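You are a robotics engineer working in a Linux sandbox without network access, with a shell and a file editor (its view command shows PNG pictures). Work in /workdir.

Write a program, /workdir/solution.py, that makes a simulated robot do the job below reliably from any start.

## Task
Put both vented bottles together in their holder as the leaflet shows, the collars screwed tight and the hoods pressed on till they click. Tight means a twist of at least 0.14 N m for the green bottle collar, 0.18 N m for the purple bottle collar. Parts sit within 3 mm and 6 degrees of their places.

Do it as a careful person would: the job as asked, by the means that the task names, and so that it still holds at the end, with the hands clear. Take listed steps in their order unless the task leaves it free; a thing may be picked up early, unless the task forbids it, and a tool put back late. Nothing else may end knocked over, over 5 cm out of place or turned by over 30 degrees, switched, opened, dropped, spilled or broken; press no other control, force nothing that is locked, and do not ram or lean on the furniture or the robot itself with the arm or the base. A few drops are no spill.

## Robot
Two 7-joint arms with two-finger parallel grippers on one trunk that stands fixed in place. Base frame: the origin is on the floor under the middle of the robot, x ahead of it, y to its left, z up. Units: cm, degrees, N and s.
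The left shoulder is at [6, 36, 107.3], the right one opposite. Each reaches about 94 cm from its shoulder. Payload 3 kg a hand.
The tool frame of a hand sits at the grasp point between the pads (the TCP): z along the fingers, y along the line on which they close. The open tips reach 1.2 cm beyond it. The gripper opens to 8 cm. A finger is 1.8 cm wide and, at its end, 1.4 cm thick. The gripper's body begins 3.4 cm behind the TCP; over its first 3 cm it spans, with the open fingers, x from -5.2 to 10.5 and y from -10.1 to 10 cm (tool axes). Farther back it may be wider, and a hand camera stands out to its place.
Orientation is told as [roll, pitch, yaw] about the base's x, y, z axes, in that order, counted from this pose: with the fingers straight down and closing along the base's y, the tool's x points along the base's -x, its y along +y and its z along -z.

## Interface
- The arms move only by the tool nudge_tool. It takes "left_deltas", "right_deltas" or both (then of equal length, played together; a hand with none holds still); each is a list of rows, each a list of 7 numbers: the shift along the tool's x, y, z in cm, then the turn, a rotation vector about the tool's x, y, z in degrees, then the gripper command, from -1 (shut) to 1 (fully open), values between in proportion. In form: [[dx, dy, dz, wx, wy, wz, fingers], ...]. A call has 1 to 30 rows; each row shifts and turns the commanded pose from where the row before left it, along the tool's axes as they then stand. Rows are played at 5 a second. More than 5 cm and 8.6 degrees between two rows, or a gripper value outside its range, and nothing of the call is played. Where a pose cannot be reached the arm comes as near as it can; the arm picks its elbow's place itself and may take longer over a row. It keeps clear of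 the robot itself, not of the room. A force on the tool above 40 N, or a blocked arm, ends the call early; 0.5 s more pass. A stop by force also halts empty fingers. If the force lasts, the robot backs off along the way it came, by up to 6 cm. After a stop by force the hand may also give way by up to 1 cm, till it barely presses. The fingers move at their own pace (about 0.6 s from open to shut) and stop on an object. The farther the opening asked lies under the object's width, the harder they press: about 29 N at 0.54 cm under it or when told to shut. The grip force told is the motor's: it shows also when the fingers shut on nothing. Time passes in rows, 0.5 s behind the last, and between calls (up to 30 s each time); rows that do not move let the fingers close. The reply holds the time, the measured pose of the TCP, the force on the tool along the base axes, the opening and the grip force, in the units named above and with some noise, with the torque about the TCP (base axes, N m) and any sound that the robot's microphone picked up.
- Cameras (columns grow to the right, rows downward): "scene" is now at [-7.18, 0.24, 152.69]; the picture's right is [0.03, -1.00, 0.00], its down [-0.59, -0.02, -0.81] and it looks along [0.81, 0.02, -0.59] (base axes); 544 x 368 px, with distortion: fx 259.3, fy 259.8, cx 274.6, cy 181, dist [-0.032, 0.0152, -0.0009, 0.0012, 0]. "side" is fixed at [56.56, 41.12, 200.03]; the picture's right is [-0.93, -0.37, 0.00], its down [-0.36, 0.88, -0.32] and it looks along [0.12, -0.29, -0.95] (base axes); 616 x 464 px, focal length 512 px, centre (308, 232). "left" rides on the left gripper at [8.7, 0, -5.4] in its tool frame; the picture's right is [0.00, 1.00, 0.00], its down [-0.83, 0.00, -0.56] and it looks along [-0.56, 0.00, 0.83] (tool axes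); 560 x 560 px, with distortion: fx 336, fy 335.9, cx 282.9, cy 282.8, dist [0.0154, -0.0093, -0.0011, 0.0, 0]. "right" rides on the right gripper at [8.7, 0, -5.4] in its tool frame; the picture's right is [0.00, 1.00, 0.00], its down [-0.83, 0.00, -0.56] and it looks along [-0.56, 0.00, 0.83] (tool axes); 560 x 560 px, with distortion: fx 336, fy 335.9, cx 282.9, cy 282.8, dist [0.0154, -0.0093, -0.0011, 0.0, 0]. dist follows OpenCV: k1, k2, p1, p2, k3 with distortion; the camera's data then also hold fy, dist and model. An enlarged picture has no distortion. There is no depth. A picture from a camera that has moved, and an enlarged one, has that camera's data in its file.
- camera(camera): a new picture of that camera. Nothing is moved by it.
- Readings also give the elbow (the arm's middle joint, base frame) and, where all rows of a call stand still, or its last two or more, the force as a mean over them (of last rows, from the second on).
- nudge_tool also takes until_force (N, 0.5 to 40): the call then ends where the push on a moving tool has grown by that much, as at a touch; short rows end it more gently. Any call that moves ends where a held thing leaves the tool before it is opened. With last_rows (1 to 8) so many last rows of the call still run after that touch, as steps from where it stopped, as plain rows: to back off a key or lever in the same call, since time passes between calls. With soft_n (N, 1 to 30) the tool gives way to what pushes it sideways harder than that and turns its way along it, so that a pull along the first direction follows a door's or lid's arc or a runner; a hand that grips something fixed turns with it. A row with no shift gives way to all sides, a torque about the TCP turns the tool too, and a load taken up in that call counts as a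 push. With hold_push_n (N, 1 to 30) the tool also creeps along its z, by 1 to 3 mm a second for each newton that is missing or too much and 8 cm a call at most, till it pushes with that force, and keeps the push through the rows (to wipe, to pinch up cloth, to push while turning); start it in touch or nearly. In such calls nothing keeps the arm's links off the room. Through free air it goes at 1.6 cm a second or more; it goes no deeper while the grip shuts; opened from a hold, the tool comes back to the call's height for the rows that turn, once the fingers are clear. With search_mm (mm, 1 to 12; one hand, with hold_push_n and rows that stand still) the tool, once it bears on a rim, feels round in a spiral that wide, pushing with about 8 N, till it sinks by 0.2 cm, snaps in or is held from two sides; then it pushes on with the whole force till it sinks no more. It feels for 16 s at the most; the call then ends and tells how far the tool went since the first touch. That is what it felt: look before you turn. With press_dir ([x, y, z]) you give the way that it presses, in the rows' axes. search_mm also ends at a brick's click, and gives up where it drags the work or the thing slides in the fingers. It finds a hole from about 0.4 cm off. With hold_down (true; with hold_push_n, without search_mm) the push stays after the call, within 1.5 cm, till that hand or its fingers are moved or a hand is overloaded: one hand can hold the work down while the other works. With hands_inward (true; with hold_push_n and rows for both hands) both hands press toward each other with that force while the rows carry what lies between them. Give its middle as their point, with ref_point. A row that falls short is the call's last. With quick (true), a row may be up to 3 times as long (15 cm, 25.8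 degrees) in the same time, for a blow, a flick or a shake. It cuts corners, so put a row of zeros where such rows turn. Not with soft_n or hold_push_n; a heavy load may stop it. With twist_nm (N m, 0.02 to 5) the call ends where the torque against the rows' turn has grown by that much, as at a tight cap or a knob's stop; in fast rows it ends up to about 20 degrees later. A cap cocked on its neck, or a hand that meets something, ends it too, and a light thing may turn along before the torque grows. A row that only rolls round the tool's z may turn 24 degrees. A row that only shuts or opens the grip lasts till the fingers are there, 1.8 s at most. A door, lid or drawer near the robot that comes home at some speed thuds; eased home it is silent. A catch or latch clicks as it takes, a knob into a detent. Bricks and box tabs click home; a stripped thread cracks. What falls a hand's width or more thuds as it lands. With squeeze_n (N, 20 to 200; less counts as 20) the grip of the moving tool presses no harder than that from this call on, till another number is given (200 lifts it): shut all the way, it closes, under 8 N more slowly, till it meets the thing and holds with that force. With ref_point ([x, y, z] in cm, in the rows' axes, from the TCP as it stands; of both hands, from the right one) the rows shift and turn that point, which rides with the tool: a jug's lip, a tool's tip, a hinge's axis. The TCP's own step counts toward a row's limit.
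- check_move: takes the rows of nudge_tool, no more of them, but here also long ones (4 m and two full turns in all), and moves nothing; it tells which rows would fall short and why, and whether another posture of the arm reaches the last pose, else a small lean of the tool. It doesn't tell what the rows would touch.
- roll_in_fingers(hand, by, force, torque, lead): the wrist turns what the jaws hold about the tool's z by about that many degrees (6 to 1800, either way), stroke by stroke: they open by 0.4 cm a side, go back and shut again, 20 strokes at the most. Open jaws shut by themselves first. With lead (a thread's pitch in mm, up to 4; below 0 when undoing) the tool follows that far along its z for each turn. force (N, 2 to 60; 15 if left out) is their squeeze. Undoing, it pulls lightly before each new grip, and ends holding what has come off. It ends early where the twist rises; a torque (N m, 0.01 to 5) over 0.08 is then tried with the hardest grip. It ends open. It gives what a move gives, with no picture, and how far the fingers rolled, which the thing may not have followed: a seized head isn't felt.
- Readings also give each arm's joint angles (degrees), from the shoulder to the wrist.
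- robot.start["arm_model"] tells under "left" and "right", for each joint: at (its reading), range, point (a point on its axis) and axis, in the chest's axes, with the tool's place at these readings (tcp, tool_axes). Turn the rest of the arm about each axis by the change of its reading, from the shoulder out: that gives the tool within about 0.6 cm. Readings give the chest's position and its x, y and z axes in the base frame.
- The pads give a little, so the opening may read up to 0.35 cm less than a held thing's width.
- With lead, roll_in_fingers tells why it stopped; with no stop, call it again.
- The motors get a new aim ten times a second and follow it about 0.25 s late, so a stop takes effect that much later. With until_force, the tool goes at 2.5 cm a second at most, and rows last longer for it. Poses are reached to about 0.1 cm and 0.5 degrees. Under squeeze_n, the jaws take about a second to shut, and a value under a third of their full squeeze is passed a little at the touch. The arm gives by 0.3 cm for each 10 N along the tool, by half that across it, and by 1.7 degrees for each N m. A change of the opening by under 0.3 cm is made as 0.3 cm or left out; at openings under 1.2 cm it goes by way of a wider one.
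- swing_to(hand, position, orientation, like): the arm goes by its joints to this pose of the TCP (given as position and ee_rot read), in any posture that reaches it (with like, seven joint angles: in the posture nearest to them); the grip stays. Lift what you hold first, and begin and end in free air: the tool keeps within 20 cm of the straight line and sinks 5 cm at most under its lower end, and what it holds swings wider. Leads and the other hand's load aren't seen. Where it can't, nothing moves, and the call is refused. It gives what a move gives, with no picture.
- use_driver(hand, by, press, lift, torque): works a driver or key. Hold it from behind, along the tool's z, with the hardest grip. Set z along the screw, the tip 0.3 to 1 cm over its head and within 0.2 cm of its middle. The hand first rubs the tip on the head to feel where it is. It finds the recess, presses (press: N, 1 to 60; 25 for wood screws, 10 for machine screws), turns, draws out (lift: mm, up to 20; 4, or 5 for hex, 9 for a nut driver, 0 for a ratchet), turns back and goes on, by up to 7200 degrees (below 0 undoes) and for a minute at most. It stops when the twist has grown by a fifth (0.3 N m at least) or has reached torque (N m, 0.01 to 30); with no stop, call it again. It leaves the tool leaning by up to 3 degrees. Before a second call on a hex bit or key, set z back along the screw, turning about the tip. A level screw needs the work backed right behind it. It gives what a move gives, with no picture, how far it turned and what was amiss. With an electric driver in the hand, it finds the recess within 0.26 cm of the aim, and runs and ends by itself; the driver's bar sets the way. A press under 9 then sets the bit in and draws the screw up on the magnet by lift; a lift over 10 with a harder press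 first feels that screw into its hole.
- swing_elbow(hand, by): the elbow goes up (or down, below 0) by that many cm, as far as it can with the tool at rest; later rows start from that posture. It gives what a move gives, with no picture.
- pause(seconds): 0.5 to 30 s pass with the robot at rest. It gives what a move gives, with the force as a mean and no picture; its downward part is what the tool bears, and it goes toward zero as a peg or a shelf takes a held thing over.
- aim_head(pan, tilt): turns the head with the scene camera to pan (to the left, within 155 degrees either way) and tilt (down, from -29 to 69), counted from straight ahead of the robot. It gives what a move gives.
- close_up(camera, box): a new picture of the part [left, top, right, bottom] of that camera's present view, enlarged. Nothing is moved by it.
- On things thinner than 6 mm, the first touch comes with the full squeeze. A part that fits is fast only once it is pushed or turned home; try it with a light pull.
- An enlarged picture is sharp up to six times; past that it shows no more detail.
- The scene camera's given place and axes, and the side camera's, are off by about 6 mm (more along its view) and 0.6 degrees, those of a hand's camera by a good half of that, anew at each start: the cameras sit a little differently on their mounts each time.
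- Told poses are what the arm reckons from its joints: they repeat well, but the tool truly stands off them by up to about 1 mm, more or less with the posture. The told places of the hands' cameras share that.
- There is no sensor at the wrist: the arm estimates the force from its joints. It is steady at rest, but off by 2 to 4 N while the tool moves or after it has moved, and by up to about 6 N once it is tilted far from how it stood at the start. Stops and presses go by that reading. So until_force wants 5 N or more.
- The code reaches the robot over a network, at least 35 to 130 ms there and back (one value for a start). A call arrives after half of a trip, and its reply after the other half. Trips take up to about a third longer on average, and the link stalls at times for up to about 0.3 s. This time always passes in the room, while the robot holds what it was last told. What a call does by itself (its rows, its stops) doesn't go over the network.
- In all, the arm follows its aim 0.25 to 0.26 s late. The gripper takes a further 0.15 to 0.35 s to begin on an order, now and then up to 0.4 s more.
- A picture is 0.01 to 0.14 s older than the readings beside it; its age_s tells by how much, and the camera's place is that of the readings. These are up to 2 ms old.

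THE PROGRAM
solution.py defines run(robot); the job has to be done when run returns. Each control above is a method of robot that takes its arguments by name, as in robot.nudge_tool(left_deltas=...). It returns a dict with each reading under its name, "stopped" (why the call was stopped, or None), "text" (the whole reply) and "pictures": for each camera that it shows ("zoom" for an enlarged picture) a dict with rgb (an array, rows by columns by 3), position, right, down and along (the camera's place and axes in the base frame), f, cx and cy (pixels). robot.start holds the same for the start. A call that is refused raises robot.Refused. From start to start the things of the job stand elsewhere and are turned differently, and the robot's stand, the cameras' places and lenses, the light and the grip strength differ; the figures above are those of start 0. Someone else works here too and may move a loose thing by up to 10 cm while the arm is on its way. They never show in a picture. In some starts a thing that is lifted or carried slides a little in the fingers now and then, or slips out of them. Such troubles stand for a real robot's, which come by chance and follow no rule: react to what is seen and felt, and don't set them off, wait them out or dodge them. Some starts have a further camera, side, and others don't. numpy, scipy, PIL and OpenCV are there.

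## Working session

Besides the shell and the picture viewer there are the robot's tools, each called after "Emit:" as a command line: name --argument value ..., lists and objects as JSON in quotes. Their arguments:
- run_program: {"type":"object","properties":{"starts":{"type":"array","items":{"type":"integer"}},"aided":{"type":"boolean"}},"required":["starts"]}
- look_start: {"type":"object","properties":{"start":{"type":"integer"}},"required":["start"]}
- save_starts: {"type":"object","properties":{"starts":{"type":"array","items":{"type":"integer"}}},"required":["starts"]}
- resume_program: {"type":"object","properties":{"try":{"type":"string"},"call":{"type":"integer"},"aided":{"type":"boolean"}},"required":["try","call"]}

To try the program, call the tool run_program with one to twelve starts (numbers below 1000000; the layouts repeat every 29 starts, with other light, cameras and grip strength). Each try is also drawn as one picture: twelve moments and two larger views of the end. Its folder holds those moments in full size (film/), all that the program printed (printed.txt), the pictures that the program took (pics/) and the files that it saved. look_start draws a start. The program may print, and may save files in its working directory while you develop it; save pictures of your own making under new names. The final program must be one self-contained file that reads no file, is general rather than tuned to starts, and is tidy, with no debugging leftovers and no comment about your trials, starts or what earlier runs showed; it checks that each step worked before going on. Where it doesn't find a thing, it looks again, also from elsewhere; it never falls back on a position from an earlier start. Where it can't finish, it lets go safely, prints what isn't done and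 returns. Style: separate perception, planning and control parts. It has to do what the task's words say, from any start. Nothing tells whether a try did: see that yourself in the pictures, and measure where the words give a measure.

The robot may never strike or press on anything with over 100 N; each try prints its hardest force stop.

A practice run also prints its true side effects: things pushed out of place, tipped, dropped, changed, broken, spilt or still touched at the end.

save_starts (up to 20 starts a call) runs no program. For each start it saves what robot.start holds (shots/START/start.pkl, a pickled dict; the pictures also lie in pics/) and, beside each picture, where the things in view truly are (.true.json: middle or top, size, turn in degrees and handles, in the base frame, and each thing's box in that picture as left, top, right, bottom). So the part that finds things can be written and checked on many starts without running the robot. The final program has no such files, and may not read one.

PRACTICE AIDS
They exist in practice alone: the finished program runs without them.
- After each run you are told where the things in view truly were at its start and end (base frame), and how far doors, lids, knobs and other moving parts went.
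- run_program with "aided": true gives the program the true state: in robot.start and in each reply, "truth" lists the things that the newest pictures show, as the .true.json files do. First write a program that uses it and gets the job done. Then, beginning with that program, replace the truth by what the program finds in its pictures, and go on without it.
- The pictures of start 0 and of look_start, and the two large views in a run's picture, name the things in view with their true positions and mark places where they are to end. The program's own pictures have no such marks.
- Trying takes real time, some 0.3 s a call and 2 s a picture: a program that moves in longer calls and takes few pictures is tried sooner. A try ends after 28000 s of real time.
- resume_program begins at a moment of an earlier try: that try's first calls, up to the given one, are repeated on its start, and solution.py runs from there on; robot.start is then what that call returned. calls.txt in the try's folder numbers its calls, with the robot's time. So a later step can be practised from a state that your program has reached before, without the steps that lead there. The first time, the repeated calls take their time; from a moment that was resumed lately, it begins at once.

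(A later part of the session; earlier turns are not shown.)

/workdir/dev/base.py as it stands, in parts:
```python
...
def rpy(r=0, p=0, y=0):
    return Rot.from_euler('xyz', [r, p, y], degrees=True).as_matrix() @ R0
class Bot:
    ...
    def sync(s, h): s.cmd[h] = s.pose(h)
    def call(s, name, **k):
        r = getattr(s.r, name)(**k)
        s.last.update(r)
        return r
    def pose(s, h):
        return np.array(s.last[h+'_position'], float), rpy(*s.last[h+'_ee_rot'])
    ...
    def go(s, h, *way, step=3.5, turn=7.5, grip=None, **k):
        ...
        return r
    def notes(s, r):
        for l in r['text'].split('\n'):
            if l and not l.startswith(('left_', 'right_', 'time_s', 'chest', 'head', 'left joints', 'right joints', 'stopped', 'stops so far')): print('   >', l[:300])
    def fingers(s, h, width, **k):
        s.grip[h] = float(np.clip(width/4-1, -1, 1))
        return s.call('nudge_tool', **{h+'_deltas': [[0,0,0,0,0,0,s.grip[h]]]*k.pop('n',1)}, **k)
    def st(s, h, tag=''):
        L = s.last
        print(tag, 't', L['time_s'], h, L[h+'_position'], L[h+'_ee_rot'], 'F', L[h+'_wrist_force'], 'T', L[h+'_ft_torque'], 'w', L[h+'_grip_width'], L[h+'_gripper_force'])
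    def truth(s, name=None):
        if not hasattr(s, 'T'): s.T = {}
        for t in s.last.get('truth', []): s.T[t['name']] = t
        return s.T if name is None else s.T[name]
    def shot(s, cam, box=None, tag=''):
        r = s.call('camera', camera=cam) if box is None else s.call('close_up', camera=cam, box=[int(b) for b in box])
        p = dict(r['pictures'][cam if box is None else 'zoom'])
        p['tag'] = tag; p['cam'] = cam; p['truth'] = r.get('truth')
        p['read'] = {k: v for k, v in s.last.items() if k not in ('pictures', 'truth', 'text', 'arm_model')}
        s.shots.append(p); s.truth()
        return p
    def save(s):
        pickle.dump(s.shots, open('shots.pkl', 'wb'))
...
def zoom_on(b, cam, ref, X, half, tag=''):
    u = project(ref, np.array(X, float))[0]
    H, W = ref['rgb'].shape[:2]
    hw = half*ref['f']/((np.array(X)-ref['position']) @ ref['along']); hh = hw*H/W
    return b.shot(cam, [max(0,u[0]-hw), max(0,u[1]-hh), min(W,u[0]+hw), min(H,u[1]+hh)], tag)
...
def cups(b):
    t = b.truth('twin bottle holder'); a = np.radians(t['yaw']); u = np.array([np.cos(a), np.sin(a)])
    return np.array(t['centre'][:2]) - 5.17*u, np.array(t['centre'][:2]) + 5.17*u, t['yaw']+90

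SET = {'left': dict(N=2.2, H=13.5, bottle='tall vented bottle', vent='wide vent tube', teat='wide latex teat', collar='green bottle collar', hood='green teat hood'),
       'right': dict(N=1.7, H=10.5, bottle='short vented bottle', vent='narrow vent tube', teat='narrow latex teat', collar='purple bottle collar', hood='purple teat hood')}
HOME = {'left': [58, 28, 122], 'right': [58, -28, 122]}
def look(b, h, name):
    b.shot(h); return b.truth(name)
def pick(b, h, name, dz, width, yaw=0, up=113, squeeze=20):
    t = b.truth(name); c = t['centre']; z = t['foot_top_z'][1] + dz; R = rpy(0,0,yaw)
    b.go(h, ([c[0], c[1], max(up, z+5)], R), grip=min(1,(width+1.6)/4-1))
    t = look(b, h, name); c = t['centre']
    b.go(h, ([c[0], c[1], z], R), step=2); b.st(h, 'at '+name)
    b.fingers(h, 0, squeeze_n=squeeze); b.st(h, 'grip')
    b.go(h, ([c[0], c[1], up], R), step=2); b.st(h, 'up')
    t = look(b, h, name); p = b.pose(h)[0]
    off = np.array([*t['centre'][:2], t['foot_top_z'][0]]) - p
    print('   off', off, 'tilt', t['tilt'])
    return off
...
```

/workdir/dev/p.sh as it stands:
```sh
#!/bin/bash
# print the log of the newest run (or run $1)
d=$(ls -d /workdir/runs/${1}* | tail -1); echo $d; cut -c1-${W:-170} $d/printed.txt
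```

View /workdir/dev/out/s.png

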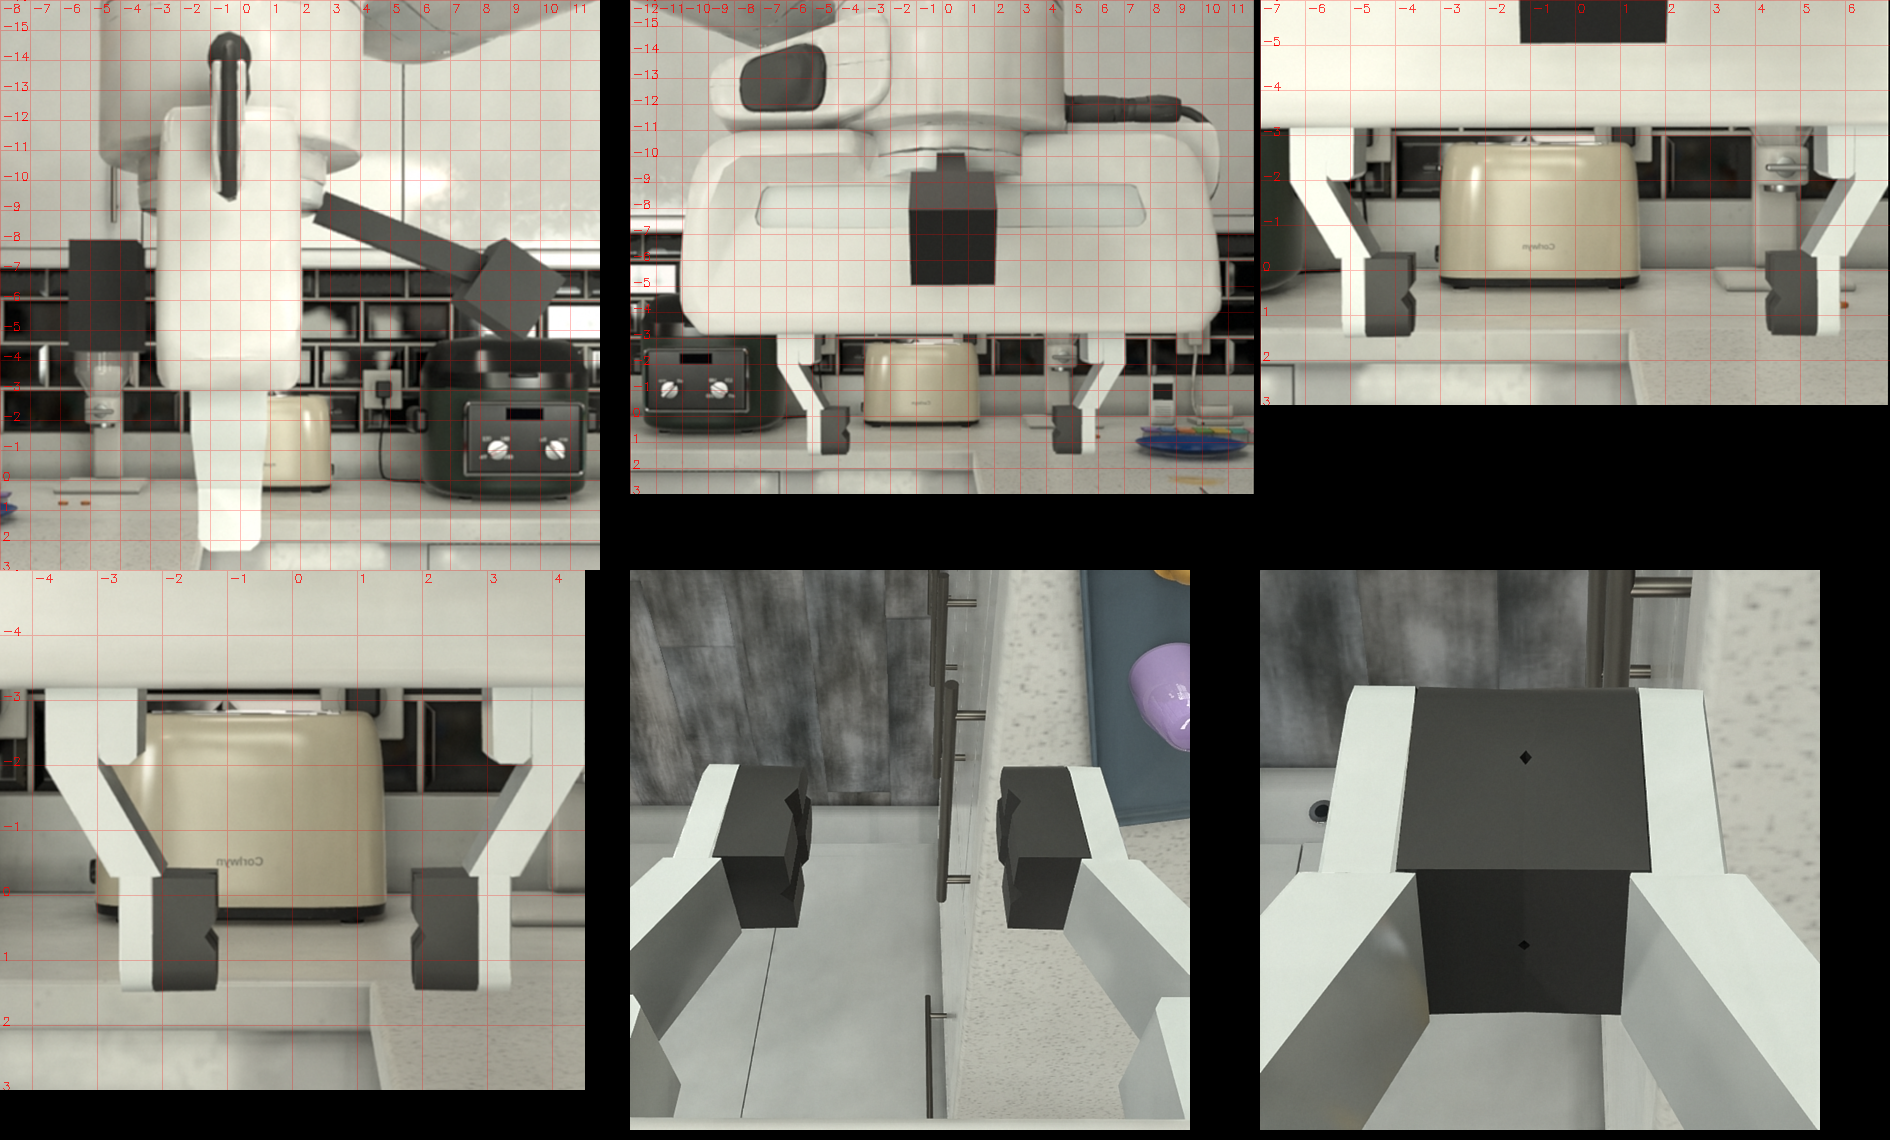

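```bash
cd /workdir; python3 - <<'EOF'
s=open('dev/base.py').read()
s=s[:s.index("def pick(b")]
s+='''
TH = 25
def tool(yaw, th=None): return rpy(0, -(TH if th is None else th), yaw)
def tcp(pad, R): return np.array(pad, float) - 0.3*R[:,2]
def pick(b, h, name, hz, width, yaw=0, up=113, squeeze=20, th=None):
    t = b.truth(name); c = t['centre']; z = t['foot_top_z'][0] + hz; R = tool(yaw, th)
    b.go(h, (tcp([c[0], c[1], max(up, z+5)], R), R), grip=min(1,(width+1.6)/4-1))
    t = look(b, h, name); c = t['centre']
    b.go(h, (tcp([c[0], c[1], z], R), R), step=2)
    b.fingers(h, 0, squeeze_n=squeeze); b.st(h, 'grip')
    b.go(h, (tcp([c[0], c[1], up], R), R), step=2)
    t = look(b, h, name); p = b.pose(h)[0]
    off = np.array([*t['centre'][:2], t['foot_top_z'][0]]) - p
    print('   off', off-0.3*R[:,2], 'tilt', t['tilt'])
    assert abs(off[2]+hz) < 1.5
    return off
def place(b, h, name, off, xy, foot, yaw=0, up=113, above=2.0, force=7, over=0.5, th=None):
    R = tool(yaw, th); R1 = b.cmd[h][1]
    off = R @ R1.T @ off
    q = np.array([*xy, foot]) - off
    b.go(h, ([*q[:2], max(up, q[2]+above)], R)); b.go(h, (q+[0,0,above], R), step=1.5); print('   err', b.pose(h)[0]-q-[0,0,above])
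    b.shot(h, tag='over')
    b.go(h, (q-[0,0,over], R), step=0.3, until_force=force); b.st(h, 'down'); print('   short', b.pose(h)[0][2]-q[2])
    t = look(b, h, name); print('   T', t['centre'], t['tilt'], t['yaw'], t['foot_top_z'])
def release(b, h, name, width, up=116):
    b.fingers(h, width+1.4, n=2)
    p, R = b.cmd[h]
    b.go(h, ([*p[:2], up], R))
    t = look(b, h, name); print('   released', name, t['centre'], t['tilt'], t['yaw'], t['foot_top_z'])
def home(b, h):
    b.go(h, (HOME[h], tool(0)))
'''
s=s.replace("[58, 28, 122], 'right': [58, -28, 122]","[62, 30, 118], 'right': [62, -28, 118]")
open('dev/base.py','w').write(s)
EOF
cat > dev/e3.py <<'EOF'
def run(robot):
    b = Bot(robot); T = b.truth()
    cw, cn, hy = cups(b); C = {'left': cw, 'right': cn}
    for h in ('left', 'right'): home(b, h)
    for h in ('right', 'left'):
        S = SET[h]; N = S['N']
        off = pick(b, h, S['bottle'], S['H']-0.6, 2*N, up=98+S['H'])
        place(b, h, S['bottle'], off, C[h], 91.8, {'left':-25,'right':25}[h], up=98+S['H'], above=3.5)
        release(b, h, S['bottle'], 2*N); home(b, h)
    for h in ('right', 'left'):
        S = SET[h]; N = S['N']; top = 91.8+S['H']; L = S['H']-1.9
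        off = pick(b, h, S['vent'], L+0.1, 2*N-2.1, up=top+L+1.5)
        place(b, h, S['vent'], off, b.T[S['bottle']]['centre'][:2], top+1.6-L, {'left':-25,'right':45}[h], up=top+L+1.5, above=2)
        release(b, h, S['vent'], 2*N-2.1); home(b, h)
    for h in ('right', 'left'):
        S = SET[h]; N = S['N']; top = 91.8+S['H']
        off = pick(b, h, S['teat'], 1.65, 2*N-1.1, yaw={'left':-40,'right':50}[h], up=113)
        place(b, h, S['teat'], off, b.T[S['vent']]['centre'][:2], top+0.2, {'left':-25,'right':55}[h], up=113, above=2)
        release(b, h, S['teat'], 2*N-1.1); home(b, h)
    b.save()
EOF
cat dev/base.py dev/e3.py > solution.py
```

```text
(no output)
```

Emit:
run_program --starts '[1]' --aided true

```text
start 1: the program ran to its end; ended at 127 s after 92 calls; force stops 0; side effects: none; picture: runs/007_start1/film.png
truly, at the start (base frame, cm): twin bottle holder middle [76.9, 2.7, 92.8], turned -85.0 degrees; tall vented bottle middle [74.9, 33.2, 98.1], turned -90.0 degrees; wide vent tube middle [75.3, 41.2, 98.1], turned -180.0 degrees; wide latex teat middle [67.4, 25.2, 93.4], turned -180.0 degrees; short vented bottle middle [77.0, -22.8, 96.6], turned -79.0 degrees; narrow vent tube middle [79.1, -30.5, 96.6], turned -169.0 degrees; narrow latex teat middle [68.1, -16.4, 93.4], turned -169.0 degrees; green bottle collar middle [74.9, 24.7, 92.5], turned -180.0 degrees; green teat hood middle [66.9, 33.2, 93.6], turned -180.0 degrees; purple bottle collar middle [75.4, -14.4, 92.5], turned -169.0 degrees; purple teat hood middle [69.2, -24.4, 93.6], turned -169.0 degrees; short bottle rack middle [73.0, -23.1, 94.7], turned -79.0 degrees; tall bottle rack middle [70.9, 32.7, 96.2], turned -90.0 degrees
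truly, at the end (base frame, cm): twin bottle holder middle [77.0, 2.7, 92.8], turned -85.0 degrees; tall vented bottle middle [76.4, 7.9, 98.5], turned -115.0 degrees; wide vent tube middle [76.5, 7.9, 101.0], turned 154.0 degrees; wide latex teat middle [74.6, 1.8, 93.1], turned 153.0 degrees; short vented bottle middle [77.4, -2.4, 97.0], turned -54.0 degrees; narrow vent tube middle [77.3, -2.4, 99.5], turned -120.0 degrees; narrow latex teat middle [77.4, -2.3, 104.5], turned -166.0 degrees; green bottle collar middle [74.9, 24.6, 92.5], turned -180.0 degrees; green teat hood middle [66.9, 33.1, 93.6], turned -180.0 degrees; purple bottle collar middle [75.4, -14.4, 92.5], turned -169.0 degrees; purple teat hood middle [69.2, -24.4, 93.6], turned -169.0 degrees; tall bottle rack middle [70.9, 32.6, 96.2], turned -90.0 degrees; short bottle rack middle [73.0, -23.1, 94.7], turned -79.0 degrees; bottle leaflet middle [90.8, 35.8, 104.3], turned -91.0 degrees; dark coffee pod middle [91.0, -34.0, 92.3], turned -90.0 degrees; mild coffee pod middle [91.0, -39.5, 92.3], turned -90.0 degrees
 stopped in row 14 (left hand): the force on the tool changed by as much as was asked; the commanded pose now l
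down t 36.5 left [76.32, 7.9, 104.89] [-0.1, -25.0, -25.2] F [-1.9, 0.9, 2.4] T [0.06, 0.18, -0.05] w 4.24 19.8
   short 0.009999999999990905
   T [76.4, 7.9, 98.6] 0 -115.0 [91.8, 105.3]
   released tall vented bottle [76.4, 7.9, 98.5] 0 -115.0 [91.8, 105.3]
grip t 49.3 right [79.09, -30.37, 101.31] [0.0, -25.3, 0.4] F [-1.5, 2.0, 1.6] T [-0.18, -0.05, -0.15] w 1.2 18.8
   off [-0.04 -0.08 -8.75] tilt 1
   err [-0.09  0.11  0.08]
  stopped: stopped in row 9 (right hand): the force on the tool changed by as much as was asked; the commanded pose now l
down t 58.1 right [77.24, -2.29, 104.39] [-0.4, -25.2, 45.4] F [0.0, 0.6, 2.3] T [-0.14, 0.22, -0.25] w 1.18 17.3
   short 0.07000000000000739
   T [77.3, -2.3, 99.5] 0 -120.0 [95.2, 103.8]
   released narrow vent tube [77.4, -2.4, 99.5] 0 -120.0 [95.2, 103.8]
grip t 69.9 left [75.12, 41.09, 104.17] [-0.3, -24.8, -0.2] F [-1.8, 2.4, 2.6] T [-0.21, 0.04, -0.19] w 2.11 19.7
   off [  0.14  -0.01 -11.61] tilt 0
   err [-0.24 -0.09  0.06]
down t 79.4 left [75.93, 7.93, 107.08] [-0.2, -25.1, -25.2] F [-0.3, 1.2, 8.2] T [0.06, 0.24, 0.01] w 2.11 20.1
   short -0.10000000000002274
   T [76.2, 7.8, 101.0] 1 156.0 [95.2, 106.8]
   released wide vent tube [76.4, 7.8, 101.0] 0 156.0 [95.2, 106.8]
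grip t 92.6 right [68.07, -16.36, 93.29] [-0.2, -25.0, 50.5] F [1.6, 1.0, -0.4] T [-0.15, 0.2, -0.22] w 1.81 15.1
   off [-0.07 -0.18 -1.66] tilt 0
   err [-0.07  0.06 -0.04]
  stopped: stopped in row 7 (right hand): the force on the tool changed by as much as was asked; the commanded pose now l
down t 100.8 right [77.34, -2.27, 105.38] [-0.1, -25.5, 55.3] F [1.6, 1.5, -1.9] T [-0.11, 0.36, -0.14] w 2.07 24.2
   short 0.9499999999999886
   T [77.3, -2.3, 105.5] 1 -166.0 [103.5, 107.6]
   released narrow latex teat [77.4, -2.3, 104.5] 0 -166.0 [102.5, 106.5]
grip t 113.4 left [67.01, 25.12, 93.34] [-0.4, -25.2, -40.2] F [-0.2, 0.9, 0.2] T [-0.01, 0.3, 0.06] w 2.64 16.6
   off [ 0.13 -0.2  -1.7 ] tilt 0
   err [-0.4  -0.07  0.16]
  stopped: stopped in row 7 (left hand): the force on the tool changed by as much as was asked; the commanded pose now li
down t 122.2 left [75.76, 7.95, 108.68] [-0.3, -24.9, -25.5] F [-0.1, 1.8, 1.5] T [-0.12, 0.33, -0.13] w 2.26 18.5
   short 1.210000000000008
   T [76.0, 7.8, 108.8] 0 -163.0 [106.7, 110.8]
   > heard: thud
   released wide latex teat [74.6, 1.8, 93.1] 116 153.0 [89.7, 96.4]
```

```bash
cd /workdir; dev/p.sh | head -24; tail -2 $(ls -d runs/* | tail -1)/calls.txt
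```

```text
/workdir/runs/007_start1
grip t 8.6 right [76.91, -22.77, 101.66] [0.3, -24.9, 0.0] F [0.5, 1.2, 0.7] T [-0.1, 0.13, -0.05] w 3.23 20.7
   off [ -0.06   0.03 -10.06] tilt 0
   err [0.05 0.1  0.06]
  stopped: stopped in row 8 (right hand): the force on the tool changed by as much as was asked; the commanded pose now l
down t 15.4 right [77.3, -2.42, 104.32] [-0.1, -25.4, 25.0] F [0.7, 0.2, 0.0] T [-0.12, 0.13, -0.14] w 3.21 20.3
   short 2.1899999999999977
   T [77.4, -2.4, 99.3] 1 -54.0 [94.0, 104.6]
   released short vented bottle [77.4, -2.4, 97.0] 0 -54.0 [91.8, 102.3]
grip t 27.7 left [74.76, 33.18, 104.5] [-0.1, -25.0, -0.1] F [-0.9, 2.1, 1.5] T [-0.18, 0.22, -0.03] w 4.26 20.3
   off [ -0.07  -0.01 -12.81] tilt 0
   err [-0.08 -0.   -0.01]
  stopped: stopped in row 14 (left hand): the force on the tool changed by as much as was asked; the commanded pose now l
down t 36.5 left [76.32, 7.9, 104.89] [-0.1, -25.0, -25.2] F [-1.9, 0.9, 2.4] T [0.06, 0.18, -0.05] w 4.24 19.8
   short 0.009999999999990905
   T [76.4, 7.9, 98.6] 0 -115.0 [91.8, 105.3]
   released tall vented bottle [76.4, 7.9, 98.5] 0 -115.0 [91.8, 105.3]
grip t 49.3 right [79.09, -30.37, 101.31] [0.0, -25.3, 0.4] F [-1.5, 2.0, 1.6] T [-0.18, -0.05, -0.15] w 1.2 18.8
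   off [-0.04 -0.08 -8.75] tilt 1
   err [-0.09  0.11  0.08]
  stopped: stopped in row 9 (right hand): the force on the tool changed by as much as was asked; the commanded pose now l
down t 58.1 right [77.24, -2.29, 104.39] [-0.4, -25.2, 45.4] F [0.0, 0.6, 2.3] T [-0.14, 0.22, -0.25] w 1.18 17.3
   short 0.07000000000000739
   T [77.3, -2.3, 99.5] 0 -120.0 [95.2, 103.8]
91 125.1 s camera
92 127.3 s nudge_tool
```

```bash
cd /workdir; sed -n 56,80p runs/007_start1/calls.txt | tr '\n' ';'; python3 - <<'EOF'
s=open('dev/base.py').read()
s=s.replace("""    def notes(s, r):""","""    def settle(s, h, p, R, tol=0.06):
        for i in range(4):
            if i == 0: s.call('nudge_tool', **{h+'_deltas': [[0,0,0,0,0,0,s.grip[h]]]})
            q, Q = s.pose(h); e = p-q; w = Rot.from_matrix(R @ Q.T).as_rotvec()
            print('   settle', e, np.degrees(w))
            if np.linalg.norm(e) < tol and np.degrees(np.linalg.norm(w)) < 0.4: break
            c, C = s.cmd[h]
            s.go(h, (c+e*0.9, Rot.from_rotvec(w*0.7).as_matrix() @ C))
    def notes(s, r):""")
s=s.replace("def pick(b, h, name, hz, width, yaw=0, up=113, squeeze=20, th=None):","def pick(b, h, name, hz, width, yaw=0, up=113, squeeze=20, th=None, to=0):")
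s=s.replace("b.fingers(h, 0, squeeze_n=squeeze); b.st(h, 'grip')","b.settle(h, tcp([c[0], c[1], z], R), R); b.fingers(h, to, squeeze_n=squeeze); b.st(h, 'grip')")
s=s.replace("print('   err', b.pose(h)[0]-q-[0,0,above])","b.settle(h, q+[0,0,above], R)")
s=s.replace("b.go(h, (q-[0,0,over], R), step=0.3, until_force=force)","b.go(h, (b.cmd[h][0]-[0,0,over+above], None), step=0.3, until_force=force)")
open('dev/base.py','w').write(s)
EOF
cat > dev/e5.py <<'EOF'
def run(robot):
    b = Bot(robot); b.shot('scene'); T = b.truth()
    for h in ('right', 'left'):
        S = SET[h]; N = S['N']; top = 91.8+S['H']
        off = pick(b, h, S['teat'], 1.65, 2*N-1.1, yaw={'left':-40,'right':50}[h], up=113, to=2*N-1.1-0.25)
        b.shot(h, [130,230,430,530], 'held')
        place(b, h, S['teat'], off, b.T[S['vent']]['centre'][:2], top+0.2, {'left':-25,'right':55}[h], up=113, above=2)
        release(b, h, S['teat'], 2*N-1.1); home(b, h)
    b.save()
EOF
cat dev/base.py dev/e5.py > solution.py
```

```text
56 77.0 s camera;57 79.4 s nudge_tool;58 79.6 s camera;59 81.4 s nudge_tool;60 82.8 s nudge_tool;61 82.9 s camera;62 86.0 s nudge_tool;63 88.0 s nudge_tool;64 88.1 s camera;65 90.8 s nudge_tool;66 92.6 s nudge_tool;67 95.2 s nudge_tool;68 95.3 s camera;69 97.0 s nudge_tool;70 98.6 s nudge_tool;71 98.7 s camera;72 100.8 s nudge_tool;73 100.9 s camera;74 102.1 s nudge_tool;75 103.5 s nudge_tool;76 103.7 s camera;77 106.3 s nudge_tool;78 108.9 s nudge_tool;79 109.0 s camera;80 111.6 s nudge_tool;
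```

Emit:
resume_program --try "007_start1" --call 62 --aided true

```text
start 1: the program ran to its end; ended at 136 s after 44 calls; force stops 0; side effects: none; picture: runs/008_start1/film.png
truly, at the start (base frame, cm): twin bottle holder middle [76.9, 2.7, 92.8], turned -85.0 degrees; tall vented bottle middle [74.9, 33.2, 98.1], turned -90.0 degrees; wide vent tube middle [75.3, 41.2, 98.1], turned -180.0 degrees; wide latex teat middle [67.4, 25.2, 93.4], turned -180.0 degrees; short vented bottle middle [77.0, -22.8, 96.6], turned -79.0 degrees; narrow vent tube middle [79.1, -30.5, 96.6], turned -169.0 degrees; narrow latex teat middle [68.1, -16.4, 93.4], turned -169.0 degrees; green bottle collar middle [74.9, 24.7, 92.5], turned -180.0 degrees; green teat hood middle [66.9, 33.2, 93.6], turned -180.0 degrees; purple bottle collar middle [75.4, -14.4, 92.5], turned -169.0 degrees; purple teat hood middle [69.2, -24.4, 93.6], turned -169.0 degrees; short bottle rack middle [73.0, -23.1, 94.7], turned -79.0 degrees; tall bottle rack middle [70.9, 32.7, 96.2], turned -90.0 degrees
truly, at the end (base frame, cm): twin bottle holder middle [77.0, 2.7, 92.8], turned -85.0 degrees; tall vented bottle middle [76.4, 7.9, 98.5], turned -115.0 degrees; wide vent tube middle [76.4, 7.9, 101.0], turned 156.0 degrees; wide latex teat middle [76.4, 7.8, 107.5], turned -164.0 degrees; short vented bottle middle [77.4, -2.4, 97.0], turned -54.0 degrees; narrow vent tube middle [77.4, -2.4, 99.5], turned -121.0 degrees; narrow latex teat middle [77.5, -2.5, 104.5], turned -164.0 degrees; green bottle collar middle [74.9, 24.6, 92.5], turned -180.0 degrees; green teat hood middle [66.9, 33.1, 93.6], turned -180.0 degrees; purple bottle collar middle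 [75.4, -14.4, 92.5], turned -169.0 degrees; purple teat hood middle [69.2, -24.4, 93.6], turned -169.0 degrees; tall bottle rack middle [70.9, 32.6, 96.2], turned -90.0 degrees; short bottle rack middle [73.0, -23.1, 94.7], turned -79.0 degrees; bottle leaflet middle [90.8, 35.8, 104.3], turned -91.0 degrees; dark coffee pod middle [91.0, -34.0, 92.3], turned -90.0 degrees; mild coffee pod middle [91.0, -39.5, 92.3], turned -90.0 degrees
   settle [-0.04 -0.05  0.03] [0.06 0.07 0.24]
   settle [-0.05  0.   -0.08] [ 0.13  0.01 -0.26]
   settle [ 0.05  0.01 -0.01] [ 0.06  0.07 -0.26]
grip t 95.0 right [67.98, -16.52, 93.35] [0.2, -25.3, 49.7] F [0.9, 2.1, 0.6] T [-0.16, 0.15, -0.18] w 2.15 2.9
   off [-0.03  0.04 -1.61] tilt 0
   settle [ 0.06 -0.05 -0.03] [-0.02 -0.21 -0.08]
   settle [-0.04  0.04 -0.03] [-0.01  0.34 -0.07]
   settle [-0.01 -0.04  0.  ] [-0.02 -0.21 -0.08]
down t 106.2 right [77.39, -2.54, 104.16] [0.1, -25.1, 55.0] F [0.1, 0.4, 5.3] T [-0.15, 0.34, -0.24] w 2.15 3.0
   short -0.21999999999999886
   T [77.5, -2.5, 104.5] 0 -164.0 [102.5, 106.5]
   released narrow latex teat [77.5, -2.5, 104.5] 0 -164.0 [102.5, 106.5]
   settle [ 0.01 -0.03 -0.06] [-0.06 -0.21 -0.36]
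   settle [ 0.04 -0.05  0.02] [-0.08  0.33  0.07]
   settle [-0.05  0.    0.03] [ 0.41 -0.21  0.11]
   settle [0.04 0.   0.01] [-0.06 -0.21  0.14]
grip t 122.7 left [67.27, 25.2, 93.32] [0.3, -25.1, -40.2] F [-0.4, 1.2, 1.0] T [0.08, 0.34, -0.13] w 3.1 3.1
  stopped: stopped in row 2 (left hand): the held thing left the tool; the commanded pose is now the measured one
   off [-0.04 -0.09 -1.75] tilt 0
   settle [-0.02  0.02 -0.01] [-0.04  0.13 -0.04]
down t 130.6 left [76.34, 7.95, 107.3] [0.1, -25.2, -25.1] F [-1.3, 2.6, 5.5] T [-0.17, 0.14, -0.15] w 3.06 1.9
   short -0.21981404864739318
   T [76.4, 7.9, 107.5] 0 -164.0 [105.5, 109.5]
   released wide latex teat [76.4, 7.8, 107.5] 0 -164.0 [105.5, 109.5]
```

```bash
cd /workdir; dev/p.sh | head -12; tail -1 $(ls -d runs/* | tail -1)/calls.txt
```

```text
/workdir/runs/008_start1
   settle [-0.04 -0.05  0.03] [0.06 0.07 0.24]
   settle [-0.05  0.   -0.08] [ 0.13  0.01 -0.26]
   settle [ 0.05  0.01 -0.01] [ 0.06  0.07 -0.26]
grip t 95.0 right [67.98, -16.52, 93.35] [0.2, -25.3, 49.7] F [0.9, 2.1, 0.6] T [-0.16, 0.15, -0.18] w 2.15 2.9
   off [-0.03  0.04 -1.61] tilt 0
   settle [ 0.06 -0.05 -0.03] [-0.02 -0.21 -0.08]
   settle [-0.04  0.04 -0.03] [-0.01  0.34 -0.07]
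   settle [-0.01 -0.04  0.  ] [-0.02 -0.21 -0.08]
down t 106.2 right [77.39, -2.54, 104.16] [0.1, -25.1, 55.0] F [0.1, 0.4, 5.3] T [-0.15, 0.34, -0.24] w 2.15 3.0
   short -0.21999999999999886
   T [77.5, -2.5, 104.5] 0 -164.0 [102.5, 106.5]
106 136.3 s nudge_tool
```

```bash
cd /workdir; sed -i "s/            print('   settle', e, np.degrees(w))/            pass/" dev/base.py; cat >> dev/base.py <<'EOF'
def spin_rows(b, h, deg, n, still=0, dz=0.):
    R = b.cmd[h][1]; u = R.T @ np.array([0,0,-1.])
    return [[*map(float, u*dz/n), *map(float, u*deg/n), b.grip[h]]]*n + [[0,0,0,0,0,0,b.grip[h]]]*still, [float(v) for v in u]
def spin(b, h, deg, n, still=0, dz=0., **k):
    rows, u = spin_rows(b, h, deg, n, still, dz)
    if 'hold_push_n' in k: k['press_dir'] = u
    r = b.call('nudge_tool', **{h+'_deltas': rows}, ref_point=[0,0,0.3], **k); b.notes(r)
    if r['stopped']: print('  stopped:', r['stopped'][:150])
    b.sync(h); return r
def tv(b, h, *names):
    b.shot('side'); b.truth()
    print('   T', ' | '.join('%s %s y%g t%g %s' % (n.split()[-1], b.T[n]['centre'][:2], b.T[n]['yaw'], b.T[n]['tilt'], b.T[n]['foot_top_z'][0]) for n in names))
EOF
cat > dev/e6.py <<'EOF'
def run(robot):
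    b = Bot(robot); b.shot('scene'); T = b.truth()
    for h in ('left',):
        S = SET[h]; N = S['N']; top = 91.8+S['H']
        off = pick(b, h, S['collar'], 1.55, 2*N+1, yaw=-10, up=113, squeeze=60)
        place(b, h, S['collar'], off, b.T[S['teat']]['centre'][:2], top-0.9, 10, up=112, above=4, over=0.6)
        ref = b.shot('scene'); zoom_on(b, 'scene', ref, [76.4,7.9,105], 13)
        names = (S['collar'], S['bottle'], S['teat'], 'twin bottle holder')
        tv(b, h, *names)
        for i in range(3):
            spin(b, h, 25, 8, 3, hold_push_n=8); b.st(h, 'spin'); tv(b, h, *names)
        zoom_on(b, 'scene', ref, [76.4,7.9,105], 13)
    b.save()
EOF
cat dev/base.py dev/e6.py > solution.py
```

```text
(no output)
```

Emit:
resume_program --try "008_start1" --call 106 --aided true

```text
start 1: the program ran to its end; ended at 170 s after 29 calls; force stops 0; side effects: feed tall collar is still touched; picture: runs/009_start1/film.png
truly, at the start (base frame, cm): twin bottle holder middle [76.9, 2.7, 92.8], turned -85.0 degrees; tall vented bottle middle [74.9, 33.2, 98.1], turned -90.0 degrees; wide vent tube middle [75.3, 41.2, 98.1], turned -180.0 degrees; wide latex teat middle [67.4, 25.2, 93.4], turned -180.0 degrees; short vented bottle middle [77.0, -22.8, 96.6], turned -79.0 degrees; narrow vent tube middle [79.1, -30.5, 96.6], turned -169.0 degrees; narrow latex teat middle [68.1, -16.4, 93.4], turned -169.0 degrees; green bottle collar middle [74.9, 24.7, 92.5], turned -180.0 degrees; green teat hood middle [66.9, 33.2, 93.6], turned -180.0 degrees; purple bottle collar middle [75.4, -14.4, 92.5], turned -169.0 degrees; purple teat hood middle [69.2, -24.4, 93.6], turned -169.0 degrees; short bottle rack middle [73.0, -23.1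, 94.7], turned -79.0 degrees; tall bottle rack middle [70.9, 32.7, 96.2], turned -90.0 degrees
truly, at the end (base frame, cm): twin bottle holder middle [76.9, 2.7, 92.8], turned -84.0 degrees; tall vented bottle middle [76.4, 7.7, 98.6], turned -123.0 degrees; wide vent tube middle [76.4, 7.7, 101.0], turned 149.0 degrees; wide latex teat middle [76.4, 7.7, 107.5], turned -170.0 degrees; short vented bottle middle [77.4, -2.4, 97.0], turned -53.0 degrees; narrow vent tube middle [77.4, -2.4, 99.5], turned -120.0 degrees; narrow latex teat middle [77.5, -2.5, 104.5], turned -163.0 degrees; green bottle collar middle [76.3, 7.7, 105.7], turned 126.0 degrees; green teat hood middle [66.8, 33.7, 93.6], turned 180.0 degrees; purple bottle collar middle [75.4, -14.4, 92.5], turned -169.0 degrees; purple teat hood middle [69.2, -24.4, 93.6], turned -169.0 degrees; puree pot middle [93.0, 5.0, 93.5], turned -90.0 degrees; short bottle rack middle [73.0, -23.1, 94.7], turned -79.0 degrees; tall bottle rack middle [70.8, 33.1, 96.2], turned -91.0 degrees; bottle leaflet middle [90.8, 35.8, 104.3], turned -91.0 degrees; water jug middle [105.0, -5.0, 97.0], turned 0.0 degrees
grip t 148.0 left [74.68, 24.03, 93.48] [-0.5, -25.2, -9.9] F [1.0, -2.1, 23.1] T [-0.87, 0.58, 0.03] w 5.22 34.9
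   off [ 0.11 -0.01 -1.91] tilt 1
  stopped: stopped in row 16 (left hand): the force on the tool changed by as much as was asked; the commanded pose now l
down t 160.5 left [76.17, 7.72, 106.73] [-0.1, -25.1, 10.4] F [0.9, 2.5, 1.9] T [-0.17, 0.25, 0.01] w 5.22 34.2
   short 0.1500000000000199
   T [76.3, 7.7, 105.7] 1 -159.0 [104.6, 106.9]
   T collar [76.3, 7.7] y-159 t1 104.6 | bottle [76.3, 7.8] y-116 t1 91.8 | teat [76.3, 7.8] y-163 t1 105.5 | holder [76.9, 2.7] y-84 t0 91.0
spin t 163.9 left [76.24, 7.81, 106.71] [-0.2, -25.2, -14.8] F [0.6, 1.7, 7.9] T [-0.03, 0.24, 0.06] w 5.22 35.1
   T collar [76.4, 7.7] y176 t0 104.6 | bottle [76.4, 7.8] y-120 t0 91.8 | teat [76.4, 7.8] y-167 t0 105.5 | holder [76.9, 2.7] y-84 t0 91.0
spin t 166.8 left [76.24, 7.89, 106.68] [-0.2, -25.3, -39.9] F [-0.4, 0.1, 8.3] T [0.02, 0.46, -0.12] w 5.22 34.5
   T collar [76.4, 7.8] y151 t0 104.6 | bottle [76.4, 7.8] y-122 t0 91.8 | teat [76.4, 7.8] y-169 t0 105.5 | holder [76.9, 2.7] y-84 t0 91.0
spin t 169.8 left [76.29, 7.88, 106.66] [-0.2, -25.1, -64.8] F [2.3, 0.5, 7.9] T [0.25, 0.23, -0.09] w 5.22 34.7
   T collar [76.3, 7.7] y126 t0 104.6 | bottle [76.4, 7.7] y-123 t0 91.8 | teat [76.4, 7.7] y-170 t0 105.5 | holder [76.9, 2.7] y-84 t0 91.0
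```

```bash
cd /workdir; tail -1 runs/009_start1/calls.txt; cat > dev/e7.py <<'EOF'
def run(robot):
    b = Bot(robot); b.shot('side'); T = b.truth()
    h = 'left'; S = SET[h]; N = S['N']; top = 91.8+S['H']
    names = (S['collar'], S['bottle'], S['teat'], 'twin bottle holder')
    for k in range(9):
        b.fingers(h, 6.2, n=2)
        t = b.T[S['collar']]; R = tool(10); P = tcp([*t['centre'][:2], t['foot_top_z'][0]+1.8], R)
        b.go(h, (P, R)); b.settle(h, P, R)
        b.fingers(h, 0, squeeze_n=60); b.st(h, 'grip')
        r = spin(b, h, 75, 15, 3, hold_push_n=10); b.st(h, 'spin'); tv(b, h, *names)
        if r['stopped']: break
    b.save()
EOF
cat dev/base.py dev/e7.py > solution.py
```

```text
135 170.0 s close_up
```

Emit:
resume_program --try "009_start1" --call 135 --aided true

```text
start 1: the program ran to its end; ended at 287 s after 73 calls; force stops 0; side effects: feed tall collar is still touched; picture: runs/010_start1/film.png
truly, at the start (base frame, cm): twin bottle holder middle [76.9, 2.7, 92.8], turned -85.0 degrees; tall vented bottle middle [74.9, 33.2, 98.1], turned -90.0 degrees; wide vent tube middle [75.3, 41.2, 98.1], turned -180.0 degrees; wide latex teat middle [67.4, 25.2, 93.4], turned -180.0 degrees; short vented bottle middle [77.0, -22.8, 96.6], turned -79.0 degrees; narrow vent tube middle [79.1, -30.5, 96.6], turned -169.0 degrees; narrow latex teat middle [68.1, -16.4, 93.4], turned -169.0 degrees; green bottle collar middle [74.9, 24.7, 92.5], turned -180.0 degrees; green teat hood middle [66.9, 33.2, 93.6], turned -180.0 degrees; purple bottle collar middle [75.4, -14.4, 92.5], turned -169.0 degrees; purple teat hood middle [69.2, -24.4, 93.6], turned -169.0 degrees; short bottle rack middle [73.0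, -23.1, 94.7], turned -79.0 degrees; tall bottle rack middle [70.9, 32.7, 96.2], turned -90.0 degrees
truly, at the end (base frame, cm): twin bottle holder middle [76.9, 2.6, 92.8], turned -85.0 degrees; tall vented bottle middle [76.6, 7.7, 98.5], turned 136.0 degrees; wide vent tube middle [76.5, 7.7, 101.0], turned 48.0 degrees; wide latex teat middle [76.5, 7.6, 107.5], turned 89.0 degrees; short vented bottle middle [77.4, -2.5, 97.0], turned -54.0 degrees; narrow vent tube middle [77.4, -2.5, 99.5], turned -120.0 degrees; narrow latex teat middle [77.4, -2.5, 104.5], turned -163.0 degrees; green bottle collar middle [76.6, 7.7, 105.2], turned 177.0 degrees; green teat hood middle [66.8, 33.7, 93.6], turned 180.0 degrees; purple bottle collar middle [75.4, -14.4, 92.5], turned -169.0 degrees; purple teat hood middle [69.2, -24.4, 93.6], turned -169.0 degrees; puree pot middle [93.0, 5.0, 93.5], turned -90.0 degrees; short bottle rack middle [73.0, -23.1, 94.7], turned -79.0 degrees; tall bottle rack middle [70.8, 33.1, 96.2], turned -91.0 degrees; bottle leaflet middle [90.8, 35.8, 104.3], turned -91.0 degrees; water jug middle [105.0, -5.0, 97.0], turned 0.0 degrees
 10.1] F [-1.1, 0.2, 0.2] T [0.06, 0.14, 0.01] w 5.22 35.0
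spin t 208.0 left [76.41, 7.79, 106.39] [0.1, -24.7, -65.0] F [-1.3, 3.1, 10.5] T [0.2, 0.2, 0.22] w 5.22 35.2
   T collar [76.5, 7.6] y-99 t0 104.4 | bottle [76.5, 7.6] y-130 t0 91.8 | teat [76.4, 7.5] y-178 t0 105.5 | holder [76.9, 2.6] y-84 t0 91.0
grip t 215.8 left [76.36, 7.59, 106.43] [-0.1, -24.9, 10.1] F [0.5, 2.1, -1.2] T [0.03, 0.27, 0.05] w 5.28 34.8
spin t 220.0 left [76.43, 7.8, 106.35] [-0.1, -25.5, -64.8] F [0.0, 0.2, 9.8] T [-0.08, 0.32, -0.02] w 5.28 35.0
   T collar [76.5, 7.6] y-174 t0 104.3 | bottle [76.5, 7.7] y-131 t0 91.8 | teat [76.5, 7.5] y-177 t0 105.5 | holder [76.9, 2.6] y-84 t0 91.0
grip t 230.2 left [76.31, 7.54, 106.29] [-0.3, -25.0, 10.1] F [1.8, 3.3, -1.0] T [-0.29, 0.44, 0.02] w 5.3 34.8
spin t 234.5 left [76.42, 7.75, 106.23] [-0.5, -25.4, -64.7] F [-1.0, 2.8, 10.2] T [0.07, 0.13, 0.01] w 5.3 35.1
   T collar [76.5, 7.6] y113 t1 104.2 | bottle [76.5, 7.6] y-131 t1 91.8 | teat [76.5, 7.5] y-177 t1 105.5 | holder [76.9, 2.6] y-85 t0 91.0
grip t 243.7 left [76.37, 7.6, 106.28] [-0.1, -24.9, 10.0] F [-0.4, 2.1, 0.6] T [0.04, 0.17, -0.06] w 5.24 34.9
spin t 247.9 left [76.44, 7.77, 106.16] [-0.2, -25.0, -64.9] F [-1.0, 0.9, 9.8] T [-0.3, 0.32, -0.09] w 5.24 34.9
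   T collar [76.4, 7.6] y39 t0 104.2 | bottle [76.5, 7.7] y-132 t0 91.8 | teat [76.5, 7.6] y-178 t0 105.5 | holder [76.9, 2.6] y-85 t0 91.0
grip t 257.4 left [76.25, 7.61, 106.29] [-0.2, -25.3, 9.8] F [-0.6, 2.2, -0.6] T [-0.06, 0.31, -0.04] w 5.24 35.3
spin t 261.7 left [76.43, 7.82, 106.18] [-0.2, -25.3, -65.1] F [-0.4, 1.3, 9.3] T [-0.13, 0.27, -0.06] w 5.24 35.0
   T collar [76.5, 7.6] y-34 t0 104.1 | bottle [76.5, 7.6] y-132 t0 91.8 | teat [76.6, 7.6] y-178 t0 105.5 | holder [76.9, 2.6] y-85 t0 91.0
grip t 269.8 left [76.4, 7.61, 106.09] [0.0, -24.8, 10.1] F [2.7, 1.5, 1.6] T [0.1, 0.64, -0.14] w 5.3 34.9
spin t 274.0 left [76.49, 7.78, 105.97] [0.2, -25.3, -65.2] F [-0.5, -0.8, 11.5] T [0.21, 0.32, 0.05] w 5.3 35.6
   T collar [76.5, 7.7] y-108 t0 104.1 | bottle [76.5, 7.7] y-152 t0 91.8 | teat [76.5, 7.6] y162 t0 105.4 | holder [76.9, 2.6] y-85 t0 91.0
grip t 282.6 left [76.36, 7.68, 106.16] [0.2, -25.0, 9.9] F [1.5, 1.8, 0.4] T [0.0, 0.36, 0.0] w 5.28 35.1
spin t 286.8 left [76.47, 7.91, 106.11] [0.2, -25.4, -65.0] F [1.9, 2.9, 6.5] T [0.07, -0.09, -0.02] w 5.28 34.7
   T collar [76.6, 7.7] y177 t0 104.1 | bottle [76.6, 7.7] y136 t0 91.8 | teat [76.5, 7.6] y89 t0 105.4 | holder [76.9, 2.6] y-85 t0 91.0
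```

```bash
cd /workdir; dev/p.sh | grep -v ^grip | head -12
```

```text
/workdir/runs/010_start1
spin t 183.0 left [76.29, 7.88, 106.63] [0.0, -25.0, -64.9] F [-0.1, 2.7, 10.1] T [-0.02, 0.03, 0.02] w 5.28 35.3
   T collar [76.4, 7.6] y51 t0 104.5 | bottle [76.4, 7.7] y-124 t0 91.8 | teat [76.4, 7.5] y-173 t0 105.5 | holder [76.9, 2.7] y-84 t0 91.0
spin t 195.1 left [76.36, 7.83, 106.4] [-0.4, -25.3, -64.4] F [0.0, 0.3, 9.6] T [0.13, 0.2, 0.06] w 5.28 34.4
   T collar [76.4, 7.6] y-24 t0 104.4 | bottle [76.4, 7.7] y-127 t0 91.8 | teat [76.4, 7.6] y-176 t0 105.5 | holder [76.9, 2.6] y-84 t0 91.0
spin t 208.0 left [76.41, 7.79, 106.39] [0.1, -24.7, -65.0] F [-1.3, 3.1, 10.5] T [0.2, 0.2, 0.22] w 5.22 35.2
   T collar [76.5, 7.6] y-99 t0 104.4 | bottle [76.5, 7.6] y-130 t0 91.8 | teat [76.4, 7.5] y-178 t0 105.5 | holder [76.9, 2.6] y-84 t0 91.0
spin t 220.0 left [76.43, 7.8, 106.35] [-0.1, -25.5, -64.8] F [0.0, 0.2, 9.8] T [-0.08, 0.32, -0.02] w 5.28 35.0
   T collar [76.5, 7.6] y-174 t0 104.3 | bottle [76.5, 7.7] y-131 t0 91.8 | teat [76.5, 7.5] y-177 t0 105.5 | holder [76.9, 2.6] y-84 t0 91.0
spin t 234.5 left [76.42, 7.75, 106.23] [-0.5, -25.4, -64.7] F [-1.0, 2.8, 10.2] T [0.07, 0.13, 0.01] w 5.3 35.1
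   T collar [76.5, 7.6] y113 t1 104.2 | bottle [76.5, 7.6] y-131 t1 91.8 | teat [76.5, 7.5] y-177 t1 105.5 | holder [76.9, 2.6] y-85 t0 91.0
spin t 247.9 left [76.44, 7.77, 106.16] [-0.2, -25.0, -64.9] F [-1.0, 0.9, 9.8] T [-0.3, 0.32, -0.09] w 5.24 34.9
```

```bash
cd /workdir; tail -1 runs/010_start1/calls.txt; cat > dev/e8.py <<'EOF'
def run(robot):
    b = Bot(robot); b.shot('side'); T = b.truth()
    h = 'left'; S = SET[h]; N = S['N']; top = 91.8+S['H']
    def rel():
        b.shot('side'); c, o = b.T[S['collar']], b.T[S['bottle']]
        return 'rel %g bottle %g holder %g z %g' % ((c['yaw']-o['yaw']+180) % 360-180, o['yaw'], b.T['twin bottle holder']['yaw'], c['foot_top_z'][0])
    def brief(tag, r):
        L = b.last; print(tag, 'yaw', L[h+'_ee_rot'][2], 'F', L[h+'_wrist_force'], 'T', L[h+'_ft_torque'], rel())
    b.fingers(h, 6.4, n=2)
    p, R = b.cmd[h]; b.go(h, (p+[0,0,1.5], R))
    for push in (0, 10, 20, 30):
        b.fingers(h, 6.4, n=2)
        t = b.T[S['collar']]; R = tool(20, 0); P = np.array([*t['centre'][:2], 106.25])
        b.go(h, (P+[0,0,0.8], R), (P, R)); b.settle(h, P, R)
        k = {}
        if push:
            b.fingers(h, 0, squeeze_n=60); k = dict(hold_push_n=push)
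            brief('push %d' % push, spin(b, h, 0, 6, **k))
        for tw in (0.1, 0.2, 0.3):
            brief('  tw %g' % tw, spin(b, h, 24, 12, twist_nm=tw, **k))
    b.save()
EOF
cat dev/base.py dev/e8.py > solution.py
```

```text
208 286.9 s camera
```

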